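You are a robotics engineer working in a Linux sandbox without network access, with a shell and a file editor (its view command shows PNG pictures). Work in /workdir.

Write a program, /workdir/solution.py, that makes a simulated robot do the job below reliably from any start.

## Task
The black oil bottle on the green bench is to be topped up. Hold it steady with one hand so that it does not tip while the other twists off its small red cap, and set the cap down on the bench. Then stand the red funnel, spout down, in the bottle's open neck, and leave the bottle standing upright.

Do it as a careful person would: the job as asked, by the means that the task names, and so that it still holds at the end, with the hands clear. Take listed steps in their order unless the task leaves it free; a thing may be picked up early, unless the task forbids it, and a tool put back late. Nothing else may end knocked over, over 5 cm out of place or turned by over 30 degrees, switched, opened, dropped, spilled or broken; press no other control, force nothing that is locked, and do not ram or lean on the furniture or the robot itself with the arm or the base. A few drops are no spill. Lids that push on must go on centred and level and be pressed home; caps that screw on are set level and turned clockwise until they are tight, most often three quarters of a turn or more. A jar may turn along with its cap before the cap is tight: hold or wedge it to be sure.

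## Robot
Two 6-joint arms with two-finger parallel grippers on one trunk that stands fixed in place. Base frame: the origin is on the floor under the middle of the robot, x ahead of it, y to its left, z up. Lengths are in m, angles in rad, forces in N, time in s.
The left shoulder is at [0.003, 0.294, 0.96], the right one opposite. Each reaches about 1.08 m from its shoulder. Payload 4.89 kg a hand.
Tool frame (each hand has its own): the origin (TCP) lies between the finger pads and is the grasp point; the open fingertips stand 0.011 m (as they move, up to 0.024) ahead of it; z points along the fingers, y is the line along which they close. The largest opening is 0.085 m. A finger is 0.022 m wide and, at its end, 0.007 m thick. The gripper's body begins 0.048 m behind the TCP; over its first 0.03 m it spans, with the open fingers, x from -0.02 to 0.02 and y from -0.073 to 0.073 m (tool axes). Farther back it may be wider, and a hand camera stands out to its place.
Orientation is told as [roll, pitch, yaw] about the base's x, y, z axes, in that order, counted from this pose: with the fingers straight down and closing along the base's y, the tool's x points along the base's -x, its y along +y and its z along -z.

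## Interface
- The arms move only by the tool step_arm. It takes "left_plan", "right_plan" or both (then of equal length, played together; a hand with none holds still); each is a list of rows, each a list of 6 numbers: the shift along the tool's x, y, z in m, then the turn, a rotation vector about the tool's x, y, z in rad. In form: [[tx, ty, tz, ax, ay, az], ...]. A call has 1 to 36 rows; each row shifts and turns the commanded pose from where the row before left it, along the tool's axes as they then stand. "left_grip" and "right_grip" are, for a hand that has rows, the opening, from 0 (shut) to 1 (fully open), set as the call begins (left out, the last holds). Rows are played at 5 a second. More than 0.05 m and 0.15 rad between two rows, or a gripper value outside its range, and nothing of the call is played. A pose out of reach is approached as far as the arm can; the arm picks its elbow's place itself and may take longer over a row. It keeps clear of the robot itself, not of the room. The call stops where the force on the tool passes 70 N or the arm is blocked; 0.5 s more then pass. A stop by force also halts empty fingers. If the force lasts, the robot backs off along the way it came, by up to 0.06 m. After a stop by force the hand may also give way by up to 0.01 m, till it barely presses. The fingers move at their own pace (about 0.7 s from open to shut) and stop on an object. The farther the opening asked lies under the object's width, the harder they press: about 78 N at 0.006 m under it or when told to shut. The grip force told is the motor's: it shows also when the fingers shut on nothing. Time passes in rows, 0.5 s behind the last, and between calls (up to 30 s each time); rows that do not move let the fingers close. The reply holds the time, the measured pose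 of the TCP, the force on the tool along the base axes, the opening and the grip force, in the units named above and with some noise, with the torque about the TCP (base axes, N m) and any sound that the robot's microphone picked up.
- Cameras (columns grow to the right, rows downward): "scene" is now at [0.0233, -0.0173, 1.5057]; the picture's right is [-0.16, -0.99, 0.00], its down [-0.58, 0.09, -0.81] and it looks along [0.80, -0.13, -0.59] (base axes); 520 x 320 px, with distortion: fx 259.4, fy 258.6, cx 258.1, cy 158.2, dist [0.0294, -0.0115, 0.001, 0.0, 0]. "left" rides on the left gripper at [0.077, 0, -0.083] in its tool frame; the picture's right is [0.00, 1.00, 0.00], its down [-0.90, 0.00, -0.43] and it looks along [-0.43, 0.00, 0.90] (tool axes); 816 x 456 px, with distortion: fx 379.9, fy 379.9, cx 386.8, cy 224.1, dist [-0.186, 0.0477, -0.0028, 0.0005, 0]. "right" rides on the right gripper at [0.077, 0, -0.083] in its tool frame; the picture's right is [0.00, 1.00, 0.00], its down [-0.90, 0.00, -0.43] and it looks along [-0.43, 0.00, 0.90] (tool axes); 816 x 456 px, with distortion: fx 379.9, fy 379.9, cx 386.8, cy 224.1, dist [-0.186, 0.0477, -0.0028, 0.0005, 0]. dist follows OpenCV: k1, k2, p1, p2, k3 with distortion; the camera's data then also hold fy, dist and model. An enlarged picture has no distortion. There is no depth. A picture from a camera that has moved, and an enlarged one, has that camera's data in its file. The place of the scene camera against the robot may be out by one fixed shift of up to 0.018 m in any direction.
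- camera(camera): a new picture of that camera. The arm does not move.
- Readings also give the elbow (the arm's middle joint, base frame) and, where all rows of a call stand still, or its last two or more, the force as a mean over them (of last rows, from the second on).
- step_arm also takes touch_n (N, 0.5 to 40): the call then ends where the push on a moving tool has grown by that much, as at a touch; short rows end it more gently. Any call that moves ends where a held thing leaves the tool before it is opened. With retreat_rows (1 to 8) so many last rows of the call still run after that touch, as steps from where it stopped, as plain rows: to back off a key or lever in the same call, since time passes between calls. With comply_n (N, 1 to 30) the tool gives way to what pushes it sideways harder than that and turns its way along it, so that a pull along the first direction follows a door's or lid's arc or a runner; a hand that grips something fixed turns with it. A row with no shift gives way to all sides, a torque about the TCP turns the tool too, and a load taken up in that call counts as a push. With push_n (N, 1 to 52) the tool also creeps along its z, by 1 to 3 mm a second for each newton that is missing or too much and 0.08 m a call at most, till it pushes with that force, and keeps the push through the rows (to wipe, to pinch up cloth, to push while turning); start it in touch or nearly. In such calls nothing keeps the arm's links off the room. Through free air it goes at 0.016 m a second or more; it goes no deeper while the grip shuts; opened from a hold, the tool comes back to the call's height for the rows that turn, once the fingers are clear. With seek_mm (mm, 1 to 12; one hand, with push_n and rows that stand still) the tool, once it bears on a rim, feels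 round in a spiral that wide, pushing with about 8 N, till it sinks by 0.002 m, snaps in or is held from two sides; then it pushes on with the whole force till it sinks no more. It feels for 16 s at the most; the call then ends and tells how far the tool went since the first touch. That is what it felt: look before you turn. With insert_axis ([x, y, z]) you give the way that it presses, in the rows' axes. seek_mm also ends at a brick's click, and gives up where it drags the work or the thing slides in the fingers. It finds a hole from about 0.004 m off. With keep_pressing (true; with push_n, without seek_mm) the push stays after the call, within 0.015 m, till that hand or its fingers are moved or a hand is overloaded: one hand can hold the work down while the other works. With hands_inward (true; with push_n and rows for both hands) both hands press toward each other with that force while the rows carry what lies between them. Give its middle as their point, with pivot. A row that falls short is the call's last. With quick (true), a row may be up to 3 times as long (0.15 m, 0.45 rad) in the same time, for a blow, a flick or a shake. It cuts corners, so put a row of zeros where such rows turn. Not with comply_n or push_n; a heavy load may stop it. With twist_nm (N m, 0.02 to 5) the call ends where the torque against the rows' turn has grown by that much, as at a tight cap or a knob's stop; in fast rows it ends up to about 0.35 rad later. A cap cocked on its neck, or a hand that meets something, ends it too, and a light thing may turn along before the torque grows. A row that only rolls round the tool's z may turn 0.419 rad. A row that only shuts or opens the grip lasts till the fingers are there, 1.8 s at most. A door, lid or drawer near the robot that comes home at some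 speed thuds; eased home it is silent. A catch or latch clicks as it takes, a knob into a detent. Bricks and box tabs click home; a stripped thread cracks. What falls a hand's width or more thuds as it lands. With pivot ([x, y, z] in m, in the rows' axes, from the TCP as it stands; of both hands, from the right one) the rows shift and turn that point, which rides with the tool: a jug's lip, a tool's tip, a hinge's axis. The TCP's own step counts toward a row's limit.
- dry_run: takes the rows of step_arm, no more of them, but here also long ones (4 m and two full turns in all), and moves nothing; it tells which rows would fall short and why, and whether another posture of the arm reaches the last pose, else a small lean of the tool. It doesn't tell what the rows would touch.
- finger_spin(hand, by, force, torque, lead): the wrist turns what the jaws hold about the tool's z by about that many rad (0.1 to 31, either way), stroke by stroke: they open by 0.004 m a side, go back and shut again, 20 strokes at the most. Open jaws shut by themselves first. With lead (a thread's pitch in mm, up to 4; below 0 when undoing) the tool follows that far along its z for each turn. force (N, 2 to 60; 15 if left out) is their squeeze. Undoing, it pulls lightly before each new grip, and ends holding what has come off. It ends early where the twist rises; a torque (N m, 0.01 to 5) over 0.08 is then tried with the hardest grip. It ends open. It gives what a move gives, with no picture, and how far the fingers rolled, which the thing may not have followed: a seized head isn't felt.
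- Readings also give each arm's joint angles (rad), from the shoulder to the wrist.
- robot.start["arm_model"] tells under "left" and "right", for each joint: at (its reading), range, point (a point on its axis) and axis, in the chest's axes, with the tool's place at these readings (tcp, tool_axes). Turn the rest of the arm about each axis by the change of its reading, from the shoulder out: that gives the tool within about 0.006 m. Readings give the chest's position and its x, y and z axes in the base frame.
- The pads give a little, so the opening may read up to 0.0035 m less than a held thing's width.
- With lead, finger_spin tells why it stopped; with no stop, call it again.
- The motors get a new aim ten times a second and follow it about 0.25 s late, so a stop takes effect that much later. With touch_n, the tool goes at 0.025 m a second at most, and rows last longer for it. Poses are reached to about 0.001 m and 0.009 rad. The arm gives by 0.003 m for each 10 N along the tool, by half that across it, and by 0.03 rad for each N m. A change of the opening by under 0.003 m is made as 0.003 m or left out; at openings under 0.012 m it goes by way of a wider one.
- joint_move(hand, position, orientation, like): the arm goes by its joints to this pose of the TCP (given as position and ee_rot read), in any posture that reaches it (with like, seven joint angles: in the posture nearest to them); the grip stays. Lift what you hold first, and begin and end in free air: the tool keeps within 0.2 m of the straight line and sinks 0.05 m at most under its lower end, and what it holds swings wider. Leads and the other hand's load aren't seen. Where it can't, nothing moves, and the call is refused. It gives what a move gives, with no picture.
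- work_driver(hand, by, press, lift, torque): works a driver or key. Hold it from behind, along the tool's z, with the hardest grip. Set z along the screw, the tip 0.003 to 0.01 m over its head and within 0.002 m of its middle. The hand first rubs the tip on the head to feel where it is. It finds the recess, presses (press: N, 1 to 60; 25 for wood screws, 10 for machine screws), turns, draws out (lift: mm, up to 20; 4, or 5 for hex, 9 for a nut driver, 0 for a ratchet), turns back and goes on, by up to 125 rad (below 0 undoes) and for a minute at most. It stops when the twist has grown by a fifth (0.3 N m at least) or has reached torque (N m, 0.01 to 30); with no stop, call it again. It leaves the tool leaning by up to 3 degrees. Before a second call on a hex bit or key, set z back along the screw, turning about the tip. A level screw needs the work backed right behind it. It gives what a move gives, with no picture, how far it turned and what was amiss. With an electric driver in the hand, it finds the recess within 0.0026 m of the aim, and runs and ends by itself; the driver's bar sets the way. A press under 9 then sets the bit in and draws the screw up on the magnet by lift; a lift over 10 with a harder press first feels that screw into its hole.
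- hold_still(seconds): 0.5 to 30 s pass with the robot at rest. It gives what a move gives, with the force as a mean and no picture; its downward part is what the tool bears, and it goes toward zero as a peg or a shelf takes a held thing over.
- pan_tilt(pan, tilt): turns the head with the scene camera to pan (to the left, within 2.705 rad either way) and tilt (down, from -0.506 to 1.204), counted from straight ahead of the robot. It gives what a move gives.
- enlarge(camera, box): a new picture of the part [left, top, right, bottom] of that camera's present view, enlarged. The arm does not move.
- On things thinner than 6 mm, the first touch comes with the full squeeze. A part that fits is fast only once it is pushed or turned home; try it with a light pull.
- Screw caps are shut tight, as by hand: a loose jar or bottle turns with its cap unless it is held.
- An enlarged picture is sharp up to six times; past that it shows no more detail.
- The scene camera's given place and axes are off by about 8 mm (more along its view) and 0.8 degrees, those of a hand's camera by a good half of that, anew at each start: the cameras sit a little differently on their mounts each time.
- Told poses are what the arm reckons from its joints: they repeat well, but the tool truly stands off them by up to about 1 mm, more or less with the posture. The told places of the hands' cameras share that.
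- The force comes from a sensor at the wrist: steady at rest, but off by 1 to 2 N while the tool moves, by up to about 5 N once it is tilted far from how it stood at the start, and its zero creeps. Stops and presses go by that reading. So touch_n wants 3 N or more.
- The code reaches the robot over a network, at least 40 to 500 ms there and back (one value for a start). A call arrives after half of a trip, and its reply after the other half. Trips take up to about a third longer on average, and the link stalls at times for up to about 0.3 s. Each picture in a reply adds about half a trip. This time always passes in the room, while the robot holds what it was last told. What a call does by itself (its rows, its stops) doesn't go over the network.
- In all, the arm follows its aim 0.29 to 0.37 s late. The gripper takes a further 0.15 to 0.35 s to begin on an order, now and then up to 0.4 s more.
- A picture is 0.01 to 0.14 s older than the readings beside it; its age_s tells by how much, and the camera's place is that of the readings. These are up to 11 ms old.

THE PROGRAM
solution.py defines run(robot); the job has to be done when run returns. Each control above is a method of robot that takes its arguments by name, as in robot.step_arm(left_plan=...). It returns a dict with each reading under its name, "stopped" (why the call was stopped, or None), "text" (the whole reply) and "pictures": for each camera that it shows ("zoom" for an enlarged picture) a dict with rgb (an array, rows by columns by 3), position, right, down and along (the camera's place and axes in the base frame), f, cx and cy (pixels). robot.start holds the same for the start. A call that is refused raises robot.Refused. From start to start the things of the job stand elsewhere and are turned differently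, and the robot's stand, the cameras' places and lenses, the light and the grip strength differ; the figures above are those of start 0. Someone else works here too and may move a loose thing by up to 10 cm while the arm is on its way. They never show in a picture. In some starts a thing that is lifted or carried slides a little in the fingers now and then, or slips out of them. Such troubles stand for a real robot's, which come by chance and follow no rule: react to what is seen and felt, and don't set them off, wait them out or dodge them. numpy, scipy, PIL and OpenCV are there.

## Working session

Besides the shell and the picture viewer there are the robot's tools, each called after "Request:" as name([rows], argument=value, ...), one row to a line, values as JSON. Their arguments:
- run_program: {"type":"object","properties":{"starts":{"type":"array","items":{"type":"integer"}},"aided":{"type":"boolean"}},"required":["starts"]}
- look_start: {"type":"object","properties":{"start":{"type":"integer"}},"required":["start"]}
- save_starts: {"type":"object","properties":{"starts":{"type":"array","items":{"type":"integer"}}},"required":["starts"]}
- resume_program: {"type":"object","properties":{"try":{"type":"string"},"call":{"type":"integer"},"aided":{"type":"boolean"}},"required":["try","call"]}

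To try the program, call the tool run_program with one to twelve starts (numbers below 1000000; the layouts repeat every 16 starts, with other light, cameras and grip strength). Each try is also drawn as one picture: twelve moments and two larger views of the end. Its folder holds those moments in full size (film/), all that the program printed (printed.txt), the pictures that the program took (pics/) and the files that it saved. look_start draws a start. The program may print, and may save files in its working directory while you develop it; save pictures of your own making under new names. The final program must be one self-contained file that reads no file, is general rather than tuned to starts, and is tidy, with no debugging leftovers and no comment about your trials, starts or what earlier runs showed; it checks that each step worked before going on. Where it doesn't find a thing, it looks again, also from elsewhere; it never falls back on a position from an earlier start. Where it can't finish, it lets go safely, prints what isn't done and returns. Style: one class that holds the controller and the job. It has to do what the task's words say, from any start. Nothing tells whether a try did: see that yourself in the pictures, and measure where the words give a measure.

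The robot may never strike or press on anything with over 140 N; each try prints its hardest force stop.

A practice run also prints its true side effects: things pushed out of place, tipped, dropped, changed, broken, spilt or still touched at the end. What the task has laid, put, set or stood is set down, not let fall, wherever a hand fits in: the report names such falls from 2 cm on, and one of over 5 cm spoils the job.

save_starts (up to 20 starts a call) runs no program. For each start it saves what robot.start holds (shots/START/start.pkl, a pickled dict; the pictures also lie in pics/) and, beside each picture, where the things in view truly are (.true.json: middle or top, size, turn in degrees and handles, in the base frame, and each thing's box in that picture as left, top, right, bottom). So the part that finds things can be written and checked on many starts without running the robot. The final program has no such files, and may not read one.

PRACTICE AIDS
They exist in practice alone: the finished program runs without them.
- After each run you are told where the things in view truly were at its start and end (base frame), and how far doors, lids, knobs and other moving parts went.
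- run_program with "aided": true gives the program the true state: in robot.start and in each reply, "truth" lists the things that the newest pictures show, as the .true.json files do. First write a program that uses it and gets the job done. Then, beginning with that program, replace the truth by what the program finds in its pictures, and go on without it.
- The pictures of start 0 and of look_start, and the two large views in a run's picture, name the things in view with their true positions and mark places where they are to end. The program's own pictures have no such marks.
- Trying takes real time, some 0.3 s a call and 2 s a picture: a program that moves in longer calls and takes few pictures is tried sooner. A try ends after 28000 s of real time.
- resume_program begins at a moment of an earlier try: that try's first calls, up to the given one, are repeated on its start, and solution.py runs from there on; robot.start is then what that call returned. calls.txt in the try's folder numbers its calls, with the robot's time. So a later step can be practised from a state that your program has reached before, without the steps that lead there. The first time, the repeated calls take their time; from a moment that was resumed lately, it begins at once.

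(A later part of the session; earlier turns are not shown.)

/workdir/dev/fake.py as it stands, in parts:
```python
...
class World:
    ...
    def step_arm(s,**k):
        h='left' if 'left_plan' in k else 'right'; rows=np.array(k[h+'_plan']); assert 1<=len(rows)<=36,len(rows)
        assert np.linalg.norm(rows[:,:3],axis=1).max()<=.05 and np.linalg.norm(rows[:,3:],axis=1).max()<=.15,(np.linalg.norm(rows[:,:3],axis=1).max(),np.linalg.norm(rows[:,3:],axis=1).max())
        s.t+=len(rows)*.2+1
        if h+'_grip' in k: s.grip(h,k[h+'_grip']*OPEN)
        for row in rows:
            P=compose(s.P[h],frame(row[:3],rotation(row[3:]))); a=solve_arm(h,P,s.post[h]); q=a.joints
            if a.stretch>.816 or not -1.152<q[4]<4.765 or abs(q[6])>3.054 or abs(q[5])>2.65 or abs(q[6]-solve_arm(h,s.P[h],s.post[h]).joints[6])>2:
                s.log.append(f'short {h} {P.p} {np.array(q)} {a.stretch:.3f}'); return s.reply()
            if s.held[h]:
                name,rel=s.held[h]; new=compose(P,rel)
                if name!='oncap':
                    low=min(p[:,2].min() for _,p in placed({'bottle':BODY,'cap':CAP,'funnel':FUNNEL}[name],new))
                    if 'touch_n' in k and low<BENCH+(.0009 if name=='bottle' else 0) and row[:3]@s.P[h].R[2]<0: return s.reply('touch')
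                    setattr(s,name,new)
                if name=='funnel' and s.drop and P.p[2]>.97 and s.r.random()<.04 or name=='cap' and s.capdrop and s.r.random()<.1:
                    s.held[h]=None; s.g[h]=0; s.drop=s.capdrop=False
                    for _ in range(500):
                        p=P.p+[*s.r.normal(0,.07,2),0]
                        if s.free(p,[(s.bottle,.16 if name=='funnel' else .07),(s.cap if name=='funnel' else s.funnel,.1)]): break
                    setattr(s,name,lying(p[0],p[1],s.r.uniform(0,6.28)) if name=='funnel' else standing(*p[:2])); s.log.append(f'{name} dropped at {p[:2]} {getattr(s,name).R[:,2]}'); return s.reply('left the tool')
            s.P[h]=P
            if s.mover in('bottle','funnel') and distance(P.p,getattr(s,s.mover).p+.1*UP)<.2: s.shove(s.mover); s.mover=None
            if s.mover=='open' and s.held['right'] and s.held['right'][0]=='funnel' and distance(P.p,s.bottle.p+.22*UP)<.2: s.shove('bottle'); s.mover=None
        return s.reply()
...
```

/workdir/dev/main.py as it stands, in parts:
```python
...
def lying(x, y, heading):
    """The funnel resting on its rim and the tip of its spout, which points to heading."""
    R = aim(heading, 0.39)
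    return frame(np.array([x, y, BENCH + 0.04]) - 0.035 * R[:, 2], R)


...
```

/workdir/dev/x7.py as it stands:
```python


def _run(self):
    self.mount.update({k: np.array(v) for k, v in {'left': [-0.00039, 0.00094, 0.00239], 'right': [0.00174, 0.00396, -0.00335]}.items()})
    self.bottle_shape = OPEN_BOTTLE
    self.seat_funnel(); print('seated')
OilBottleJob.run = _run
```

```bash
cd /workdir && cut -c1-230 runs/042_start179/log.txt
```

```text
  0  239.3  seat_funnel
  0  239.3   survey
  2  239.3    find_bottle -> [0.817 0.205 0.85 ] c=0.70/0.70 err [ 0.4 -3. ] yaw -5.8
  2  239.3    find_funnel -> [0.809 0.001 0.903] c=0.92/0.96 err radial -2.6 axial -1.3 tilt 112/113
  2  239.3   set_posture right 1
  2  239.3   swing_funnel
  2  239.3    close_in right [0.055 0.    0.005] hd 180 dip -54 .. [0.809 0.001 0.903] hd -13 dip 22
  4  247.7     travel -> True right [0.767 0.01  1.063] hd -13 dip 58 q [0.48 0.64 0.   1.12 2.2  1.92 2.21]
  5  247.7     track_funnel -> [0.81  0.006 0.903] c=0.89/1.00 err radial 0.2 axial -1.5 tilt 112/113
  7  249.4     track_funnel -> [0.81  0.006 0.903] c=0.86/0.99 err radial -0.1 axial -1.0 tilt 112/113
  9  251.1     track_funnel -> [0.81  0.005 0.903] c=0.83/0.98 err radial -0.5 axial -0.9 tilt 112/113
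 10  252.5    close_in -> True
 11  254.3     . step_arm right grip 16 [ 0.834 -0.001  0.953] gap 0.0163 0.0 F [-1.0, -0.2, 0.6]  way[0.817,0.208,0.961]t0 lid[0.852,0.389,0.861]t0 fun[0.861,-0.016,0.875]t113
 12  255.7     . step_arm right grip 0 [ 0.834 -0.001  0.954] gap 0.0065 58.0 F [-0.3, -0.2, 2.7]  way[0.817,0.208,0.961]t0 lid[0.852,0.389,0.861]t0 fun[0.859,-0.015,0.876]t114
 12  255.7    grasp -> True
 13  257.5    put_down right
 13  257.5     plan_put_down -> [ 0.849 -0.357  0.952] hd 80 dip 58
 15  262.7     travel -> True right [ 0.849 -0.357  0.997] hd 80 dip 58 q [-0.26  0.7   0.    1.07  1.71  1.02 -0.09]
 16  265.2      . step_arm right  [ 0.848 -0.357  0.97 ] gap 0.0055 57.1 F [0.3, 0.7, 1.0] stopped in row 9 (right hand): the force on the tool changed by as much as was asked way[0.817,0.208,0.961]t0 lid[0.852,0.389,0.861]t0 fun[
 16  265.2     follow -> SHORT right by [-0.438 -0.163 37.624] rot 0.01
 17  267.0     . step_arm right grip 14 [ 0.849 -0.357  0.97 ] gap 0.0139 0.1 F [0.5, 0.5, 0.2]  way[0.817,0.208,0.961]t0 lid[0.852,0.389,0.861]t0 fun[0.861,-0.322,0.874]t113
 18  268.9     . step_arm right grip 85 [ 0.849 -0.357  0.97 ] gap 0.0852 0.0 F [0.5, 0.6, 0.4]  way[0.817,0.208,0.961]t0 lid[0.852,0.389,0.861]t0 fun[0.861,-0.322,0.874]t113
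 19  270.9    put_down -> True
 19  270.9   survey
 21  273.9    travel -> True right [ 0.552 -0.24   1.351] hd 6 dip 68 q [ 0.09 -0.09  0.    1.25  1.54  1.56 -0.01]
 23  273.9    find_bottle -> [0.817 0.205 0.85 ] c=0.70/0.70 err [ 0.5 -2.7] yaw -4.5
 23  273.9    find_funnel -> [ 0.843 -0.378  0.903] c=0.90/0.91 err radial 0.3 axial 2.4 tilt 112/113
 23  273.9   set_posture right 1
 23  273.9   plan_spout_grip -> right [ 0.012 -0.     0.088] hd 180 dip -6
 23  273.9   close_in right [ 0.012 -0.     0.088] hd 180 dip -6 .. [ 0.843 -0.378  0.903] hd 81 dip 22
 25  281.8    travel -> True right [ 0.862 -0.257  1.006] hd -99 dip 73 q [0.12 0.94 0.   0.53 1.4  1.85 1.86]
 26  281.8    track_funnel -> [ 0.843 -0.374  0.903] c=0.98/0.99 err radial 0.2 axial -1.1 tilt 112/113
 28  283.5    track_funnel -> [ 0.843 -0.373  0.903] c=0.95/0.99 err radial 0.3 axial -1.9 tilt 112/113
 30  285.3    track_funnel -> [ 0.843 -0.373  0.903] c=0.89/0.97 err radial 0.4 axial -2.0 tilt 112/113
 31  286.6   close_in -> True
 32  288.4    . step_arm right grip 30 [ 0.859 -0.289  0.881] gap 0.0295 0.0 F [-0.7, -0.1, 0.0]  way[0.817,0.208,0.961]t0 lid[0.852,0.389,0.861]t0 fun[0.861,-0.322,0.874]t113
 33  290.0    . step_arm right grip 0 [ 0.859 -0.289  0.881] gap 0.0175 59.8 F [-0.8, -0.2, 0.2]  way[0.817,0.208,0.961]t0 lid[0.852,0.389,0.861]t0 fun[0.861,-0.322,0.874]t113
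 33  290.0   grasp -> True
 33  290.0   watch_neck [0.806 0.204 1.089] hd 6 dip 6
 36  294.4   watch_neck -> ..
 36  294.4   turn_over [0.806 0.204 1.089] hd 6 dip 6
 36  294.4    plan_put_down -> [ 0.859 -0.145  0.881] hd -83 dip 74
 39  300.6      . step_arm right  [ 0.86  -0.15   1.018] gap 0.0 47.6 F [-0.7, -0.5, 0.0] stopped in row 17 (right hand): the held thing left the tool way[0.817,0.208,0.961]t0 lid[0.852,0.389,0.861]t0 fun[0.968,-0.272,0.912]t0
 39  300.6     follow -> SHORT right by [ 0.3  -5.72 -1.9 ] rot 0.08
 39  300.6    travel -> False right [ 0.859 -0.145  1.02 ] hd -83 dip 74 q [0.25 1.03 0.   0.34 1.34 1.85 0.14]
 39  300.6   turn_over -> False
 39  300.6   put_down right
 40  302.0    . step_arm right grip 8 [ 0.86  -0.15   1.018] gap 0.0079 0.0 F [-0.6, -0.7, -0.2]  way[0.817,0.208,0.961]t0 lid[0.852,0.389,0.861]t0 fun[0.968,-0.272,0.912]t0
 41  304.1    . step_arm right grip 85 [ 0.86  -0.15   1.018] gap 0.0852 0.0 F [-0.6, -0.6, -0.2]  way[0.817,0.208,0.961]t0 lid[0.852,0.389,0.861]t0 fun[0.968,-0.272,0.912]t0
 41  304.1   put_down -> False
 41  304.1   survey
 43  307.4    travel -> True right [ 0.552 -0.24   1.351] hd 6 dip 68 q [ 0.09 -0.09  0.    1.25  1.54  1.57 -0.01]
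 45  311.8    travel -> True left [0.552 0.24  1.351] hd -6 dip 68 q [ 0.09 -0.08  0.    1.24  1.54  1.57 -0.01]
 47  311.8    find_bottle -> [0.818 0.205 0.85 ] c=0.70/0.70 err [ 0.7 -2.6] yaw -5.2
 47  311.8    find_funnel -> [ 0.963 -0.284  0.85 ] c=0.85/0.90 err radial 3.2 axial -0.5 tilt 0/0
 47  311.8   set_posture right -1
 49  318.5    travel -> True right [ 0.484 -0.225  1.244] hd 67 dip 29 q [-0.4  -0.44  0.    1.97  1.54  0.5   0.  ]
 50  320.6    . joint_move right  [ 0.484 -0.225  1.476] gap 0.0852 0.0 F [-1.1, 2.6, 2.2]  way[0.817,0.208,0.961]t0 lid[0.852,0.389,0.861]t0 fun[0.968,-0.272,0.912]t0
 52  326.4    travel -> True right [ 0.488 -0.246  1.294] hd 6 dip 27 q [ 0.08 -0.24  0.    1.5  -0.79 -1.56 -0.01]
 52  326.4   plan_spout_grip -> right [-0.008  0.     0.09 ] hd 0 dip 6
 52  326.4   close_in right [-0.008  0.     0.09 ] hd 0 dip 6 .. [ 0.963 -0.284  0.85 ] hd 0 dip -90
 54  331.0    travel -> True right [ 0.825 -0.284  0.953] hd 0 dip 6 q [ 0.    0.56  0.    1.67  0.57 -1.57  0.  ]
 55  331.0    track_funnel -> [ 0.967 -0.281  0.85 ] c=0.82/0.91 err radial -1.2 axial -0.5 tilt 0/0
 57  332.7    track_funnel -> [ 0.966 -0.281  0.85 ] c=0.84/0.93 err radial -0.9 axial -0.5 tilt 0/0
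 59  334.4    track_funnel -> [ 0.966 -0.281  0.85 ] c=0.82/0.98 err radial -0.7 axial -0.5 tilt 0/0
 60  335.8   close_in -> True
 61  337.6    . step_arm right grip 30 [ 0.959 -0.282  0.94 ] gap 0.0305 0.0 F [-2.0, 0.6, 1.2]  way[0.817,0.208,0.961]t0 lid[0.852,0.389,0.861]t0 fun[0.968,-0.272,0.912]t0
 62  339.2    . step_arm right grip 0 [ 0.959 -0.282  0.94 ] gap 0.0175 59.6 F [-2.2, 0.7, 1.3]  way[0.817,0.208,0.961]t0 lid[0.852,0.389,0.861]t0 fun[0.968,-0.273,0.913]t0
 62  339.2   grasp -> True
 62  339.2   watch_neck [0.81  0.207 1.087] hd 6 dip -6
 65  343.7   watch_neck -> ..
 65  343.7   turn_over [0.81  0.207 1.087] hd 6 dip -6
 65  343.7    plan_put_down -> [ 0.939 -0.145  0.94 ] hd 0 dip 6
 68  351.6    travel -> True right [ 0.939 -0.145  1.02 ] hd 0 dip 6 q [ 0.21  0.83  0.    1.01  0.16 -1.78  2.56]
 68  351.6   turn_over -> True
 68  351.6   insert_funnel [0.81  0.207 1.087] hd 6 dip -6 ..
 70  354.8    travel -> True right [0.81  0.127 1.127] hd 6 dip -6 q [ 0.61  0.84  0.    0.83  0.22 -2.08  3.03]
 71  354.8     track_bottle -> [0.816 0.208 0.85 ] c=0.73/0.73 err [-1.4  0.2] yaw 3.6
 71  354.8    track_insertion -> True tip [34.492  0.     0.131] [0.813 0.133 1.218] c=0.00/0.00 err radial 0.6 axial 0.1 tilt 177/176
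 73  356.9    travel -> True right [0.812 0.21  1.128] hd 6 dip -6 q [ 0.7   1.11  0.    0.32 -0.01 -2.17  3.01]
 74  356.9     track_bottle -> [0.816 0.208 0.85 ] c=0.73/0.73 err [-1.4  0.2] yaw 3.3
 74  356.9    track_insertion -> True tip [35.068 -0.     0.546] [0.816 0.216 1.218] c=0.00/0.00 err radial 0.7 axial 0.1 tilt 176/176
 76  360.9     . step_arm right  [0.811 0.209 1.088] gap 0.0175 59.8 F [-2.1, 0.9, 1.8]  way[0.817,0.208,0.961]t0 lid[0.852,0.389,0.861]t0 fun[0.821,0.202,1.116]t176
 77  360.9     track_bottle -> [0.818 0.203 0.85 ] c=0.73/0.76 err [ 0.7 -4.8] yaw 6.2
 77  360.9    track_insertion -> True tip [36.113 -0.     1.484] [0.814 0.215 1.177] c=0.00/0.00 err radial 1.1 axial -0.7 tilt 176/176
 77  360.9    spout_is_in_neck -> True
 78  363.1    . step_arm right grip 21 [0.811 0.209 1.087] gap 0.0211 0.0 F [-2.1, 0.9, 1.9]  way[0.817,0.208,0.961]t0 lid[0.852,0.389,0.861]t0 fun[0.818,0.201,1.108]t170
 79  364.5    . step_arm right grip 27 [0.811 0.209 1.087] gap 0.0271 0.5 F [-2.1, 0.9, 1.7]  way[0.817,0.208,0.961]t0 lid[0.852,0.389,0.861]t0 fun[0.817,0.202,1.102]t172
 80  365.9    . step_arm right grip 35 [0.811 0.209 1.087] gap 0.0355 0.8 F [-2.1, 0.8, 1.8]  way[0.817,0.208,0.961]t0 lid[0.852,0.389,0.861]t0 fun[0.815,0.202,1.096]t171
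 81  367.2    . step_arm right grip 45 [0.811 0.209 1.087] gap 0.0456 1.2 F [-2.2, 0.9, 1.9]  way[0.817,0.208,0.961]t0 lid[0.852,0.389,0.861]t0 fun[0.814,0.199,1.09]t171
 82  369.9    . step_arm right grip 55 [0.811 0.209 1.087] gap 0.0552 1.3 F [-2.1, 1.0, 1.8]  way[0.817,0.208,0.961]t0 lid[0.852,0.389,0.861]t0 fun[0.816,0.2,1.083]t171
 83  371.3    . step_arm right grip 65 [0.811 0.209 1.087] gap 0.0653 0.0 F [-2.0, 1.0, 1.8]  way[0.817,0.208,0.961]t0 lid[0.852,0.389,0.861]t0 fun[0.82,0.198,1.078]t173
 84  372.7    . step_arm right grip 75 [0.811 0.209 1.087] gap 0.0751 0.0 F [-2.0, 1.0, 2.0]  way[0.817,0.208,0.961]t0 lid[0.852,0.389,0.861]t0 fun[0.82,0.198,1.078]t173
 85  374.1    . step_arm right grip 85 [0.811 0.209 1.087] gap 0.0852 0.1 F [-2.1, 1.0, 2.2]  way[0.817,0.208,0.961]t0 lid[0.852,0.389,0.861]t0 fun[0.82,0.198,1.078]t173
 85  374.1   insert_funnel -> True
 86  376.1   survey
 88  382.7    travel -> True right [ 0.488 -0.246  1.294] hd 6 dip 27 q [ 0.07 -0.24  0.    1.49 -0.79 -1.54 -0.01]
 90  387.1    travel -> True left [0.552 0.24  1.351] hd -6 dip 68 q [ 0.09 -0.09  0.    1.25  1.54  1.57 -0.02]
 92  387.1    find_bottle -> [0.819 0.205 0.85 ] c=0.66/0.66 err [ 2.4 -2.6] yaw -5.1
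 92  387.1    find_funnel -> [0.81  0.209 1.144] c=0.81/0.92 err radial -2.6 axial 4.9 tilt 171/173
 92  387.1  END way[0.817,0.208,0.961]t0 lid[0.852,0.389,0.861]t0 fun[0.82,0.198,1.078]t173
```

View /workdir/runs/042_start179/film.png

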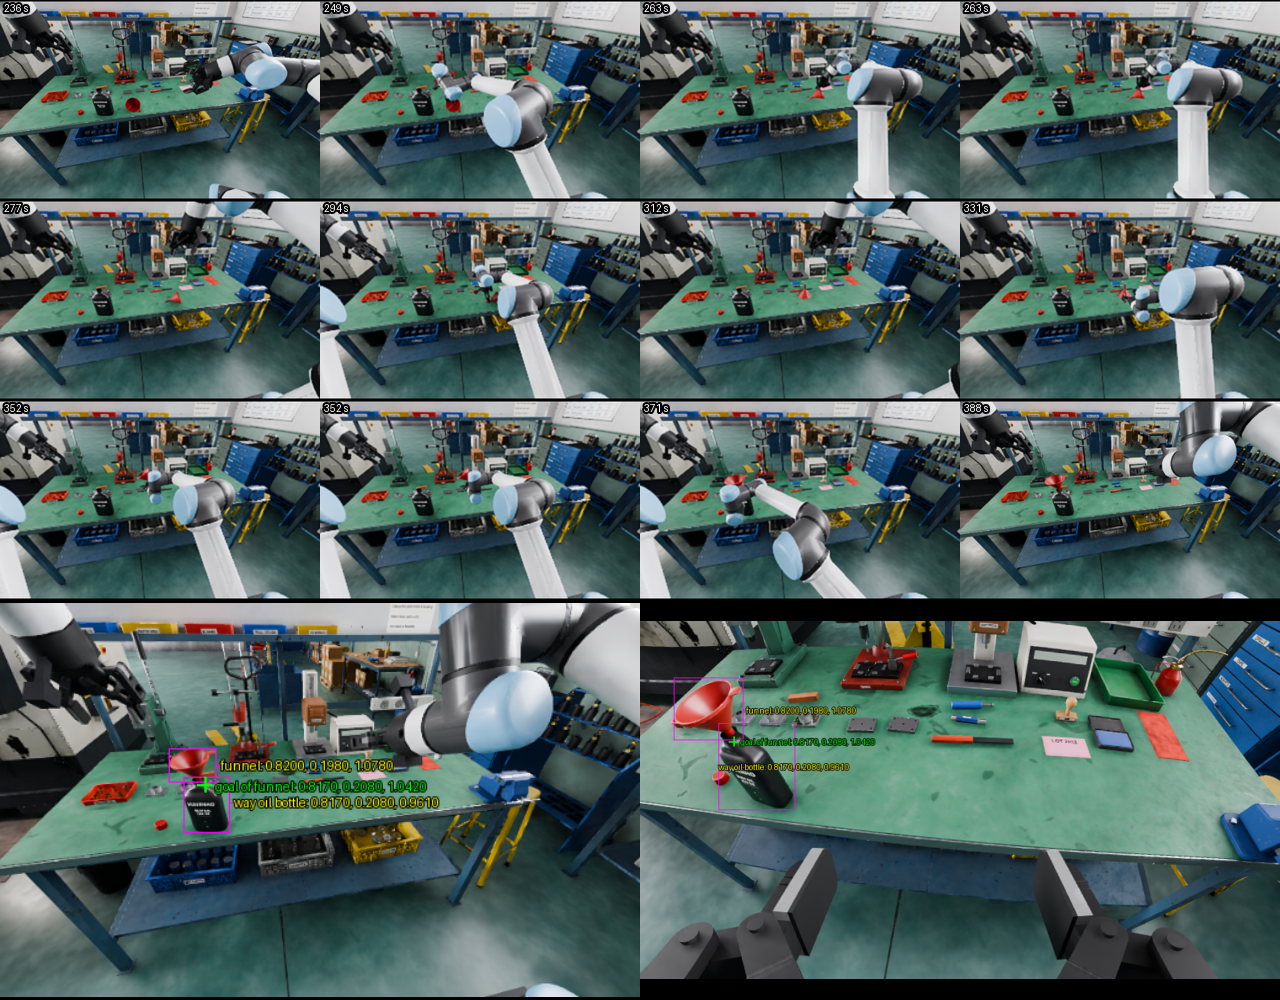

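```bash
cd /workdir && cp dev/main.py dev/main_v6.py && cat dev/main.py dev/wrap.py > solution.py && (python3 dev/fake.py 200 260 > /tmp/fz1.txt 2>&1 &) ; python3 dev/fake.py 300 350 move; sleep 15; cat /tmp/fz1.txt
```

```text
323 E 0.75 b [0.927 0.36 ] 87 f [ 0.846 -0.116] | Done: the cap is on the bench and the funnel stands in the upright bottle. | ['bottle moved to [0.85 0.3 ]', 'short left [0.871 0.192 1.156] [0.294 1.092 0.    0.    1.156 2.239 1.467] 0.823'] b [0.82 0.2 ]
Counter({'Done: the cap is on the bench and the funnel stands in the upright bottle.': 50, 'skewed': 4}) [162.3  217.78 259.4 ]
Counter({'Done: the cap is on the bench and the funnel stands in the upright bottle.': 60, 'skewed': 2}) [155.8  159.84 167.  ]
```

Request:
run_program(starts=[144,145,146,148,149,150,151,152,153,154,155,156])

```text
start 144: the program ran to its end; ended at 153 s after 94 calls; force stops 0; side effects: none; picture: runs/043_start144/film.png
truly, at the start (base frame, m): way oil bottle middle [0.859, 0.113, 0.961], turned -140.0 degrees; funnel middle [0.856, -0.252, 0.912], turned 109.0 degrees
truly, at the end (base frame, m): way oil bottle middle [0.8, 0.153, 0.961], turned -140.0 degrees; funnel middle [0.809, 0.15, 1.077], turned -20.0 degrees
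Done: the cap is on the bench and the funnel stands in the upright bottle.

start 145: the program ran to its end; ended at 184 s after 108 calls; force stops 0; side effects: none; picture: runs/043_start145/film.png
truly, at the start (base frame, m): way oil bottle middle [0.769, 0.174, 0.961], turned -153.0 degrees; funnel middle [0.84, -0.201, 0.912], turned -94.0 degrees; lid middle [0.769, 0.174, 1.065], turned -153.0 degrees
truly, at the end (base frame, m): way oil bottle middle [0.769, 0.173, 0.961], turned -154.0 degrees; funnel middle [0.759, 0.172, 1.078], turned -172.0 degrees
Done: the cap is on the bench and the funnel stands in the upright bottle.

start 146: the program ran to its end; ended at 201 s after 120 calls; force stops 0; side effects: none; picture: runs/043_start146/film.png
truly, at the start (base frame, m): way oil bottle middle [0.835, 0.134, 0.961], turned 179.0 degrees; funnel middle [0.769, -0.233, 0.912], turned 58.0 degrees
truly, at the end (base frame, m): way oil bottle middle [0.807, 0.13, 0.961], turned -175.0 degrees; funnel middle [0.817, 0.134, 1.079], turned 20.0 degrees
truly, parts that move: tapping slide slides from 0 (shut) to 63 (open) mm: 0 at the start, 0 to 0 on the way, 0 at the end; tapping crank turns from 0 (shut) to 360 (open) degrees: 0 at the start, 0 to 0 on the way, 0 at the end
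Done: the cap is on the bench and the funnel stands in the upright bottle.

start 148: the program ran to its end; ended at 185 s after 117 calls; force stops 0; side effects: none; picture: runs/043_start148/film.png
truly, at the start (base frame, m): way oil bottle middle [0.808, 0.342, 0.961], turned -85.0 degrees; funnel middle [0.739, -0.12, 0.912], turned -122.0 degrees
truly, at the end (base frame, m): way oil bottle middle [0.736, 0.306, 0.961], turned -104.0 degrees; funnel middle [0.732, 0.314, 1.077], turned 117.0 degrees
truly, parts that move: press ram slides from 0 (shut) to 70 (open) mm: -0 at the start, -0 to -0 on the way, -0 at the end
Done: the cap is on the bench and the funnel stands in the upright bottle.

start 149: the program ran to its end; ended at 182 s after 110 calls; force stops 0; side effects: none; picture: runs/043_start149/film.png
truly, at the start (base frame, m): way oil bottle middle [0.857, 0.298, 0.961], turned 128.0 degrees; funnel middle [0.792, -0.041, 0.912], turned 98.0 degrees
truly, at the end (base frame, m): way oil bottle middle [0.825, 0.243, 0.961], turned -170.0 degrees; funnel middle [0.835, 0.242, 1.077], turned -10.0 degrees
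truly, parts that move: tapping slide slides from 0 (shut) to 63 (open) mm: 0 at the start, 0 to 0 on the way, 0 at the end; tapping crank turns from 0 (shut) to 360 (open) degrees: 0 at the start, 0 to 0 on the way, 0 at the end
Done: the cap is on the bench and the funnel stands in the upright bottle.

start 150: the program ran to its end; ended at 173 s after 95 calls; force stops 0; side effects: none; picture: runs/043_start150/film.png
truly, at the start (base frame, m): way oil bottle middle [0.771, 0.233, 0.961], turned 15.0 degrees; funnel middle [0.831, -0.177, 0.912], turned -128.0 degrees; lid middle [0.771, 0.233, 1.065], turned 15.0 degrees
truly, at the end (base frame, m): way oil bottle middle [0.772, 0.23, 0.961], turned 11.0 degrees; funnel middle [0.764, 0.225, 1.077], turned -149.0 degrees
Done: the cap is on the bench and the funnel stands in the upright bottle.

start 151: the program ran to its end; ended at 181 s after 117 calls; force stops 0; side effects: none; picture: runs/043_start151/film.png
truly, at the start (base frame, m): way oil bottle middle [0.879, 0.368, 0.961], turned 21.0 degrees; funnel middle [0.824, -0.22, 0.912], turned 157.0 degrees
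truly, at the end (base frame, m): way oil bottle middle [0.79, 0.288, 0.961], turned 34.0 degrees; funnel middle [0.79, 0.279, 1.077], turned -87.0 degrees
Done: the cap is on the bench and the funnel stands in the upright bottle.

start 152: the program ran to its end; ended at 173 s after 100 calls; force stops 0; side effects: none; picture: runs/043_start152/film.png
truly, at the start (base frame, m): way oil bottle middle [0.823, 0.001, 0.961], turned 66.0 degrees; funnel middle [0.883, -0.296, 0.912], turned -167.0 degrees
truly, at the end (base frame, m): way oil bottle middle [0.823, 0.201, 0.961], turned 66.0 degrees; funnel middle [0.814, 0.203, 1.077], turned 168.0 degrees
Done: the cap is on the bench and the funnel stands in the upright bottle.

start 153: the program ran to its end; ended at 156 s after 93 calls; force stops 0; side effects: none; picture: runs/043_start153/film.png
truly, at the start (base frame, m): way oil bottle middle [0.843, 0.122, 0.961], turned 42.0 degrees; funnel middle [0.899, -0.243, 0.912], turned 127.0 degrees
truly, at the end (base frame, m): way oil bottle middle [0.823, 0.223, 0.961], turned 67.0 degrees; funnel middle [0.828, 0.216, 1.076], turned -57.0 degrees
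Done: the cap is on the bench and the funnel stands in the upright bottle.

start 154: the program ran to its end; ended at 202 s after 111 calls; force stops 0; side effects: none; picture: runs/043_start154/film.png
truly, at the start (base frame, m): way oil bottle middle [0.789, 0.069, 0.961], turned 106.0 degrees; funnel middle [0.964, -0.041, 0.912], turned 67.0 degrees
truly, at the end (base frame, m): way oil bottle middle [0.778, 0.09, 0.961], turned 70.0 degrees; funnel middle [0.788, 0.094, 1.078], turned 22.0 degrees
truly, parts that move: tapping fixture toggle clamp turns from 0 (shut) to 85 (open) degrees: 85 at the start, 85 to 85 on the way, 85 at the end; tapping fixture clamp arm turns from 0 (shut) to 85 (open) degrees: 85 at the start, 85 to 85 on the way, 85 at the end; tapping slide slides from 0 (shut) to 63 (open) mm: 0 at the start, 0 to 0 on the way, 0 at the end; tapping crank turns from 0 (shut) to 360 (open) degrees: 0 at the start, 0 to 0 on the way, 0 at the end; marker head slides from 0 (shut) to 95 (open) mm: 0 at the start, 0 to 0 on the way, 0 at the end
Done: the cap is on the bench and the funnel stands in the upright bottle.

start 155: the program ran to its end; ended at 180 s after 104 calls; force stops 0; side effects: none; picture: runs/043_start155/film.png
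truly, at the start (base frame, m): way oil bottle middle [0.806, 0.085, 0.961], turned 4.0 degrees; funnel middle [0.794, -0.25, 0.912], turned 97.0 degrees
truly, at the end (base frame, m): way oil bottle middle [0.785, 0.103, 0.961], turned 0.0 degrees; funnel middle [0.794, 0.098, 1.077], turned -33.0 degrees
Done: the cap is on the bench and the funnel stands in the upright bottle.

start 156: the program ran to its end; ended at 236 s after 141 calls; force stops 0; side effects: none; picture: runs/043_start156/film.png
truly, at the start (base frame, m): way oil bottle middle [0.868, 0.068, 0.961], turned 170.0 degrees; funnel middle [0.822, -0.076, 0.912], turned -52.0 degrees
truly, at the end (base frame, m): way oil bottle middle [0.78, 0.105, 0.961], turned -170.0 degrees; funnel middle [0.775, 0.113, 1.078], turned 123.0 degrees
truly, parts that move: tapping fixture clamp arm turns from 0 (shut) to 85 (open) degrees: 85 at the start, 85 to 85 on the way, 85 at the end; tapping fixture toggle clamp turns from 0 (shut) to 85 (open) degrees: 85 at the start, 85 to 85 on the way, 85 at the end; tapping slide slides from 0 (shut) to 63 (open) mm: 0 at the start, 0 to 0 on the way, 0 at the end
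Done: the cap is on the bench and the funnel stands in the upright bottle.
```

```bash
cd /workdir; python3 dev/summ.py 043; for s in 145 156; do echo == $s; grep -v 'travel -> True\|grip [0-9]' runs/043_start$s/log.txt | cut -c1-150; done
```

```text
start144 b 0.59 0.55 f 0.81 seat 0.89 cap 0.91 ['19.1'] carry 1 
start145 b 0.60 0.64 f 0.86 seat 0.94 cap 0.87 ['24.'] carry 0 DROP@34 travelF@34
start146 b 0.63 0.70 f 0.85 seat 0.96 cap 0.93 ['20.2'] carry 1 moved@75
start148 b 0.50 0.58 f 0.89 seat 0.96 cap 0.94 ['19.8'] carry 1 moved@73
start149 b 0.56 0.63 f 0.87 seat 0.96 cap 0.91 ['19.8'] carry 1 
start150 b 0.66 0.69 f 0.88 seat 0.95 cap 0.93 ['20.'] carry 0 moved@50
start151 b 0.64 0.65 f 0.92 seat 0.94 cap 0.94 ['21.6'] carry 1 moved@73
start152 b 0.57 0.59 f 0.90 seat 0.95 cap 0.95 ['21.'] carry 1 moved@56
start153 b 0.61 0.64 f 0.87 seat 0.96 cap 0.92 ['20.8'] carry 1 
start154 b 0.54 0.53 f 0.77 seat 0.97 cap 0.93 ['20.4'] carry 1 
start155 b 0.67 0.73 f 0.81 seat 0.97 cap 0.92 ['20.1'] carry 1 moved@58
start156 b 0.64 0.68 f 0.90 seat 0.97 cap 0.94 ['21.'] carry 2 moved@96
== 145
  0    0.0  prepare
  2    1.8   set_posture right -1
  5    7.3    . joint_move right  [ 0.484 -0.225  1.476] gap 0.0853 0.3 F [-0.5, 3.4, -3.3]  
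  8   13.2   calibrate -> left [  4.896  -1.045 -12.733]
  9   13.2   calibrate -> right [-0.654  0.774  1.791]
  9   13.2   survey
 11   13.2    find_bottle -> [0.772 0.172 0.85 ] c=0.64/0.65
 11   13.2    find_funnel -> [ 0.844 -0.194  0.85 ] c=0.90/0.93
 11   13.2  hold_bottle
 11   13.2   set_posture right -1
 11   13.2   plan_bottle -> (right [-0.02  0.    0.1 ] hd 0 dip -0, None)
 11   13.2   close_in right [-0.02  0.    0.1 ] hd 0 dip -0 .. [0.772 0.172 0.85 ] hd 0 dip -90
 15   22.9    track_bottle -> [0.772 0.171 0.85 ] c=0.81/0.83
 18   25.1    track_bottle -> [0.771 0.172 0.85 ] c=0.82/0.85
 21   27.3    track_bottle -> [0.767 0.172 0.85 ] c=0.80/0.83
 22   29.1   close_in -> True
 24   32.7  twist_cap_off
 27   35.4   centre_on_cap -> [0.77  0.173 0.85 ] 
 28   38.4    . step_arm left  [0.769 0.173 1.074] gap 0.0853 0.1 F [0.6, -0.1, 0.7]  
 29   38.4   centre_on_cap -> [0.77  0.173 0.85 ] 
 30   39.8    . step_arm left  [0.769 0.173 1.074] gap 0.0853 0.0 F [0.7, -0.1, 0.2]  
 31   66.7   . finger_spin left  [0.77  0.173 1.084] gap 0.0393 59.6 F [0.1, 0.3, -0.6] it has come off its thread and is still held 
 32   69.0    . step_arm left  [0.77  0.172 1.118] gap 0.0393 59.7 F [1.0, 0.6, -0.3]  
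 32   69.0  set_cap_down
 32   69.0   put_down left
 32   69.0    plan_put_down -> [0.81  0.333 0.872] hd -103 dip 90
 34   72.7      . step_arm left  [0.81  0.333 0.918] gap 0.0 36.3 F [0.3, -0.4, 0.3] stopped in row 13 (left hand): the held thing left the tool 
 34   72.7     follow -> SHORT left by [0.6 0.7 0.5] rot 0.00
 34   72.7    travel -> False left [0.81  0.333 0.917] hd -103 dip 90 q [-0.06  0.7   0.    1.2   1.9   1.57  2.39]
 37   78.3   put_down -> False
 45   91.0   find_cap -> [0.857 0.375 0.85 ] 0.8 
 45   91.0   plan_cap_grip -> left [0.    0.    0.026] hd 0 dip 90
 45   91.0   close_in left [0.    0.    0.026] hd 0 dip 90 .. [0.857 0.375 0.85 ] hd 0 dip -90
 48   96.0    track_cap -> [0.852 0.377 0.85 ] 0.86 
 50   97.8    track_cap -> [0.852 0.376 0.85 ] 0.84 
 52   99.6    track_cap -> [0.852 0.377 0.85 ] 0.69 
 53  101.0   close_in -> True
 55  105.1   grasp -> True
 56  107.3    . step_arm left  [0.852 0.377 0.911] gap 0.0387 57.5 F [1.1, -0.2, -0.4]  
 56  107.3   put_down left
 56  107.3    plan_put_down -> [0.852 0.377 0.872] hd -112 dip 90
 59  112.0     . step_arm left  [0.853 0.377 0.876] gap 0.0387 58.4 F [0.5, 0.6, 1.6] stopped in row 13 (left hand): the force on the tool changed by 
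 59  112.0    follow -> SHORT left by [ 0.8  0.1 24. ] rot 0.00
 62  117.3   put_down -> True
 63  117.3   track_cap -> [0.853 0.376 0.85 ] 0.87 
 63  117.3  seat_funnel
 63  117.3   survey
 67  120.9    find_bottle -> [0.771 0.173 0.85 ] c=0.64/0.64
 67  120.9    find_funnel -> [ 0.844 -0.193  0.85 ] c=0.91/0.93
 67  120.9   set_posture right -1
 67  120.9   plan_spout_grip -> right [-0.008 -0.001  0.09 ] hd 7 dip 6
 67  120.9   close_in right [-0.008 -0.001  0.09 ] hd 7 dip 6 .. [ 0.844 -0.193  0.85 ] hd 0 dip -90
 70  128.5    track_funnel -> [ 0.842 -0.191  0.85 ] c=0.86/0.91
 72  130.4    track_funnel -> [ 0.841 -0.19   0.85 ] c=0.89/0.96
 74  132.2    track_funnel -> [ 0.842 -0.19   0.85 ] c=0.92/0.98
 75  133.8   close_in -> True
 77  137.4   grasp -> True
 77  137.4   watch_neck [0.769 0.165 1.087] hd 80 dip -6
 80  139.1   watch_neck -> ..
 80  139.1   turn_over [0.769 0.165 1.087] hd 80 dip -6
 80  139.1    plan_put_down -> [ 0.834 -0.177  0.94 ] hd 8 dip 6
 83  147.1   turn_over -> True
 83  147.1   insert_funnel [0.769 0.165 1.087] hd 80 dip -6 ..
 86  151.0     track_bottle -> [0.77  0.172 0.85 ] c=0.64/0.64
 86  151.0    track_insertion -> True tip [31.805 -0.    -0.608] [0.77  0.09  1.221] c=0.00/0.00
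 89  153.1     track_bottle -> [0.771 0.172 0.85 ] c=0.64/0.65
 89  153.1    track_insertion -> True tip [32.211  0.     0.045] [0.771 0.171 1.221] c=0.00/0.00
 91  157.2     . step_arm right  [0.77  0.169 1.088] gap 0.0175 60.0 F [-1.1, 2.6, -2.5]  
 92  157.2     track_bottle -> [0.771 0.172 0.85 ] c=0.66/0.68
 92  157.2    track_insertion -> True tip [32.523 -0.    -0.704] [0.771 0.172 1.18 ] c=0.00/0.00
 92  157.2    spout_is_in_neck -> True
100  169.5   insert_funnel -> True
101  171.6   survey
108  182.8    find_bottle -> [0.771 0.173 0.85 ] c=0.60/0.60
108  182.8    find_funnel -> [0.771 0.163 1.144] c=0.75/0.94
108  182.8  END 
== 156
  0    0.0  prepare
  2    2.2   set_posture right -1
  5    7.8    . joint_move right  [ 0.484 -0.225  1.476] gap 0.0853 0.2 F [-3.9, 1.8, -1.9]  
  8   13.7   calibrate -> left [-5.51   3.313 13.491]
  9   13.7   calibrate -> right [ 2.126  3.196 -1.232]
  9   13.7   survey
 11   13.7    find_bottle -> [0.865 0.065 0.85 ] c=0.67/0.69
 11   13.7    find_funnel -> [ 0.816 -0.071  0.85 ] c=0.90/0.92
 11   13.7  hold_bottle
 11   13.7   set_posture right -1
 11   13.7   plan_bottle -> (left [ 0.03  -0.     0.118] hd 180 dip 40, (-0.080, 0.040, 0.220))
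 11   13.7   close_in left [ 0.03  -0.     0.118] hd 180 dip 40 .. [0.865 0.065 0.85 ] hd 0 dip -90
 15   23.0    track_bottle -> [0.868 0.069 0.85 ] c=0.73/0.83
 18   25.5    track_bottle -> [0.867 0.068 0.85 ] c=0.70/0.77
 21   27.9    track_bottle -> [0.867 0.069 0.85 ] c=0.85/0.90
 22   29.9   close_in -> True
 24   33.1   carry_bottle left (-0.080, 0.040, 0.220)
 27   38.7     . step_arm left  [0.756 0.107 0.969] gap 0.0549 47.7 F [0.9, 3.4, -5.8] stopped in row 5 (left hand): the force on the tool changed by 
 27   38.7    follow -> SHORT left by [-0.6  0.5  4. ] rot 0.00
 27   38.7   carry_bottle -> True
 30   43.8   survey
 34   46.7    find_bottle -> [0.786 0.106 0.85 ] c=0.69/0.69
 34   46.7    find_funnel -> [ 0.815 -0.071  0.85 ] c=0.90/0.91
 34   46.7   plan_bottle -> (left [ 0.03  -0.     0.118] hd 180 dip 40, (-0.010, 0.000, 0.220))
 34   46.7   close_in left [ 0.03  -0.     0.118] hd 180 dip 40 .. [0.786 0.106 0.85 ] hd 0 dip -90
 38   53.8    track_bottle -> [0.787 0.109 0.85 ] c=0.76/0.84
 41   56.2    track_bottle -> [0.788 0.109 0.85 ] c=0.72/0.80
 44   58.6    track_bottle -> [0.787 0.109 0.85 ] c=0.83/0.93
 45   60.6   close_in -> True
 47   64.2   carry_bottle left (-0.010, 0.000, 0.220)
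 50   69.2     . step_arm left  [0.748 0.1   0.969] gap 0.0549 48.4 F [0.4, 4.0, -6.5] stopped in row 5 (left hand): the force on the tool changed by 
 50   69.2    follow -> SHORT left by [-0.2  0.5  3.8] rot 0.00
 50   69.2   carry_bottle -> True
 53   74.3   survey
 57   78.1    find_bottle -> [0.776 0.106 0.85 ] c=0.68/0.69
 57   78.1    find_funnel -> [ 0.816 -0.071  0.85 ] c=0.90/0.91
 57   78.1   plan_bottle -> (right [-0.02  0.    0.1 ] hd 0 dip -0, None)
 57   78.1   close_in right [-0.02  0.    0.1 ] hd 0 dip -0 .. [0.776 0.106 0.85 ] hd 0 dip -90
 61   86.1    track_bottle -> [0.777 0.105 0.85 ] c=0.78/0.83
 64   88.5    track_bottle -> [0.778 0.104 0.85 ] c=0.78/0.86
 67   90.9    track_bottle -> [0.776 0.104 0.85 ] c=0.74/0.85
 68   93.0   close_in -> True
 70   96.8  twist_cap_off
 73   99.5   centre_on_cap -> [0.779 0.105 0.85 ] 
 74  103.4    . step_arm left  [0.779 0.105 1.074] gap 0.0853 0.0 F [-0.3, 0.0, 0.4]  
 75  103.4   centre_on_cap -> [0.78  0.105 0.85 ] 
 76  104.9    . step_arm left  [0.779 0.106 1.074] gap 0.0853 0.1 F [-0.5, 0.1, 0.4]  
 77  130.5   . finger_spin left  [0.78  0.105 1.083] gap 0.0393 62.8 F [-0.1, 0.4, -0.1] it has come off its thread and is still held 
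 78  132.8    . step_arm left  [0.779 0.105 1.118] gap 0.0393 62.7 F [-0.6, 0.6, 0.1]  
 78  132.8  set_cap_down
 78  132.8   put_down left
 78  132.8    plan_put_down -> [0.78  0.265 0.872] hd 118 dip 89
 81  140.2     . step_arm left  [0.78  0.265 0.874] gap 0.0393 63.1 F [-0.2, 0.5, 1.2] stopped in row 14 (left hand): the force on the tool changed by
 81  140.2    follow -> SHORT left by [ 0.  0. 21.] rot 0.00
 84  145.4   put_down -> True
 87  149.2   track_cap -> [0.78  0.266 0.85 ] 0.94 
 87  149.2  seat_funnel
 87  149.2   survey
 93  159.5    find_bottle -> [0.779 0.104 0.85 ] c=0.67/0.70
 93  159.5    find_funnel -> [ 0.816 -0.071  0.85 ] c=0.89/0.91
 93  159.5   set_posture right -1
 93  159.5   plan_spout_grip -> right [-0.008 -0.002  0.09 ] hd 15 dip 6
 93  159.5   close_in right [-0.008 -0.002  0.09 ] hd 15 dip 6 .. [ 0.816 -0.071  0.85 ] hd 0 dip -90
 96  167.3    track_funnel -> [ 0.827 -0.126  0.85 ] c=0.95/0.99
 96  167.3   close_in -> False
 96  167.3   survey
100  170.9    find_bottle -> [0.779 0.104 0.85 ] c=0.68/0.69
100  170.9    find_funnel -> [ 0.829 -0.153  0.85 ] c=0.87/0.91
100  170.9   set_posture right -1
100  170.9   plan_spout_grip -> right [-0.008 -0.001  0.09 ] hd 7 dip 6
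100  170.9   close_in right [-0.008 -0.001  0.09 ] hd 7 dip 6 .. [ 0.829 -0.153  0.85 ] hd 0 dip -90
103  179.0    track_funnel -> [ 0.83 -0.15  0.85] c=0.95/0.99
105  180.9    track_funnel -> [ 0.83 -0.15  0.85] c=0.95/0.99
107  182.8    track_funnel -> [ 0.831 -0.149  0.85 ] c=0.90/0.98
108  184.4   close_in -> True
110  188.1   grasp -> True
110  188.1   watch_neck [0.776 0.097 1.087] hd 69 dip -6
113  190.2   watch_neck -> ..
113  190.2   turn_over [0.776 0.097 1.087] hd 69 dip -6
113  190.2    plan_put_down -> [ 0.823 -0.15   0.94 ] hd 8 dip 6
116  198.6   turn_over -> True
116  198.6   insert_funnel [0.776 0.097 1.087] hd 69 dip -6 ..
119  202.7     track_bottle -> [0.779 0.104 0.85 ] c=0.70/0.74
119  202.7    track_insertion -> True tip [34.859  0.    -0.616] [0.778 0.022 1.218] c=0.00/0.00
122  205.0     track_bottle -> [0.779 0.104 0.85 ] c=0.68/0.75
122  205.0    track_insertion -> True tip [35.174 -0.     0.006] [0.779 0.103 1.217] c=0.00/0.00
124  209.2     . step_arm right  [0.778 0.1   1.088] gap 0.0179 62.8 F [-4.7, 2.1, -2.3]  
125  209.2     track_bottle -> [0.78  0.104 0.85 ] c=0.68/0.76
125  209.2    track_insertion -> True tip [34.965 -0.    -2.676] [0.779 0.103 1.178] c=0.00/0.00
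125  209.2    spout_is_in_neck -> True
133  221.6   insert_funnel -> True
134  223.7   survey
141  235.1    find_bottle -> [0.779 0.104 0.85 ] c=0.64/0.66
141  235.1    find_funnel -> [0.775 0.1   1.141] c=0.88/0.97
141  235.1  END 
```

```bash
cd /workdir && python3 - <<'EOF'
import glob,re,numpy as np
A={}
for f in glob.glob('runs/0[234]*/log.txt'):
    for m in re.finditer(r'calibrate -> (\w+) \[(.*?)\]',open(f).read()): A[(f.split('start')[1].split('/')[0],m[1])]=np.array(m[2].split(),float)
V=np.array(list(A.values())); print(len(V),V.mean(0).round(1),V.std(0).round(1),np.abs(V).max(0))
print('zero',[k for k,v in A.items() if not v.any()])
for i in range(3): print(np.sort(np.abs(V[:,i]))[-10:].round(1))
al=np.array([-.43,0,.9]); dn=np.array([-.9,0,-.43]); print('along',(V@al).std().round(1),np.sort(np.abs(V@al))[-6:].round(1),'down',(V@dn).std().round(1))
EOF
```

```text
152 [-1.   0.2  0.7] [3.3 3.  5.1] [ 8.694  9.014 13.491]
zero []
[6.5 6.6 7.1 7.4 7.6 7.6 8.3 8.4 8.6 8.7]
[5.7 5.8 5.8 6.  6.2 6.6 7.5 8.3 8.5 9. ]
[10.4 10.8 10.8 10.9 11.  11.2 11.4 11.9 12.7 13.5]
along 5.3 [11.6 12.4 12.5 12.9 13.6 14.5] down 2.9
```

```bash
cd /workdir && python3 - <<'EOF'
f=open('dev/fake.py').read()
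a="if name=='funnel' and s.drop and P.p[2]>.97 and s.r.random()<.04 or"
assert a in f
f=f.replace(a,"if name=='funnel' and s.drop and P.p[2]>(1.09 if 'late' in s.events else .97) and s.r.random()<(.4 if 'late' in s.events else .04) or")
a="(s.bottle,.16 if name=='funnel' else .07)"
assert a in f
f=f.replace(a,"(s.bottle,(.125 if 'late' in s.events else .16) if name=='funnel' else .07)")
a="lying(p[0],p[1],s.r.uniform(0,6.28)) if name=='funnel' else"
assert a in f
f=f.replace(a,"lying(p[0],p[1],s.r.uniform(0,6.28)) if name=='funnel' and 'stand' not in s.events else")
open('dev/fake.py','w').write(f)
EOF
(python3 dev/fake.py 0 50 drop late stand > /tmp/fz1.txt 2>&1 &) ; python3 dev/fake.py 0 50 drop late > /tmp/fz2.txt 2>&1; sleep 5; cat /tmp/fz1.txt /tmp/fz2.txt | sed 's/Not done: stand the funnel in the neck//; s/ E .* f \[[^]]*\]//'
```

```text
26 |  (the right hand has no clear way). | ['funnel dropped at [0.932 0.113] [0. 0. 1.]'] b [0.823 0.205]
45 |  (the funnel is out of reach). | ['funnel dropped at [0.945 0.31 ] [0. 0. 1.]'] b [0.824 0.223]
Counter({'Done: the cap is on the bench and the funnel stands in the upright bottle.': 48, 'skewed': 4, ' (the right hand has no clear way).': 1, 'Not done: stand the funnel in the neck (the funnel is out of reach).': 1}) [190.1  202.06 208.8 ]
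0 |  (the funnel is out of reach). | ['funnel dropped at [0.902 0.089] [ 0.925 -0.019 -0.38 ]'] b [0.828 0.235]
4 |  (the funnel is out of reach). | ['funnel dropped at [0.874 0.11 ] [ 0.92  -0.095 -0.38 ]'] b [0.832 0.241]
9 |  (the funnel is out of reach). | ['funnel dropped at [0.906 0.096] [ 0.447 -0.81  -0.38 ]'] b [0.8   0.223]
18 |  (the funnel is out of reach). | ['skew -0.33', 'funnel dropped at [0.862 0.08 ] [ 0.876 -0.298 -0.38 ]'] b [0.827 0.203]
21 |  (the funnel is out of reach). | ['funnel dropped at [0.836 0.123] [-0.86  0.34 -0.38]'] b [0.795 0.263]
22 |  (the funnel is out of reach). | ['funnel dropped at [0.958 0.042] [-0.812  0.442 -0.38 ]'] b [0.828 0.233]
24 |  (the funnel is out of reach). | ['funnel dropped at [0.888 0.084] [ 0.3   -0.875 -0.38 ]'] b [0.817 0.213]
26 |  (the funnel is out of reach). | ['funnel dropped at [0.932 0.113] [-0.924 -0.037 -0.38 ]'] b [0.823 0.205]
35 |  (the funnel is out of reach). | ['funnel dropped at [0.868 0.208] [ 0.016 -0.925 -0.38 ]'] b [0.744 0.326]
36 |  (the right hand has no clear way). | ['funnel dropped at [0.812 0.097] [ 0.846 -0.373 -0.38 ]'] b [0.796 0.271]
42 |  (the funnel is out of reach). | ['funnel dropped at [0.805 0.182] [ 0.406 -0.831 -0.38 ]'] b [0.751 0.318]
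43 |  (the funnel is out of reach). | ['funnel dropped at [ 0.868 -0.095] [-0.165  0.91  -0.38 ]'] b [0.776 0.087]
45 |  (the funnel is out of reach). | ['funnel dropped at [0.945 0.31 ] [-0.582  0.719 -0.38 ]'] b [0.824 0.223]
48 |  (the funnel is out of reach). | ['funnel dropped at [0.779 0.064] [-0.677  0.63  -0.38 ]'] b [0.793 0.19 ]
49 |  (the funnel is out of reach). | ['funnel dropped at [0.78  0.004] [-0.642  0.666 -0.38 ]'] b [0.793 0.145]
Counter({'Done: the cap is on the bench and the funnel stands in the upright bottle.': 35, ' (the funnel is out of reach).': 14, 'skewed': 4, 'Not done: stand the funnel in the neck (the right hand has no clear way).': 1}) [186.  235.7 241.4]
```

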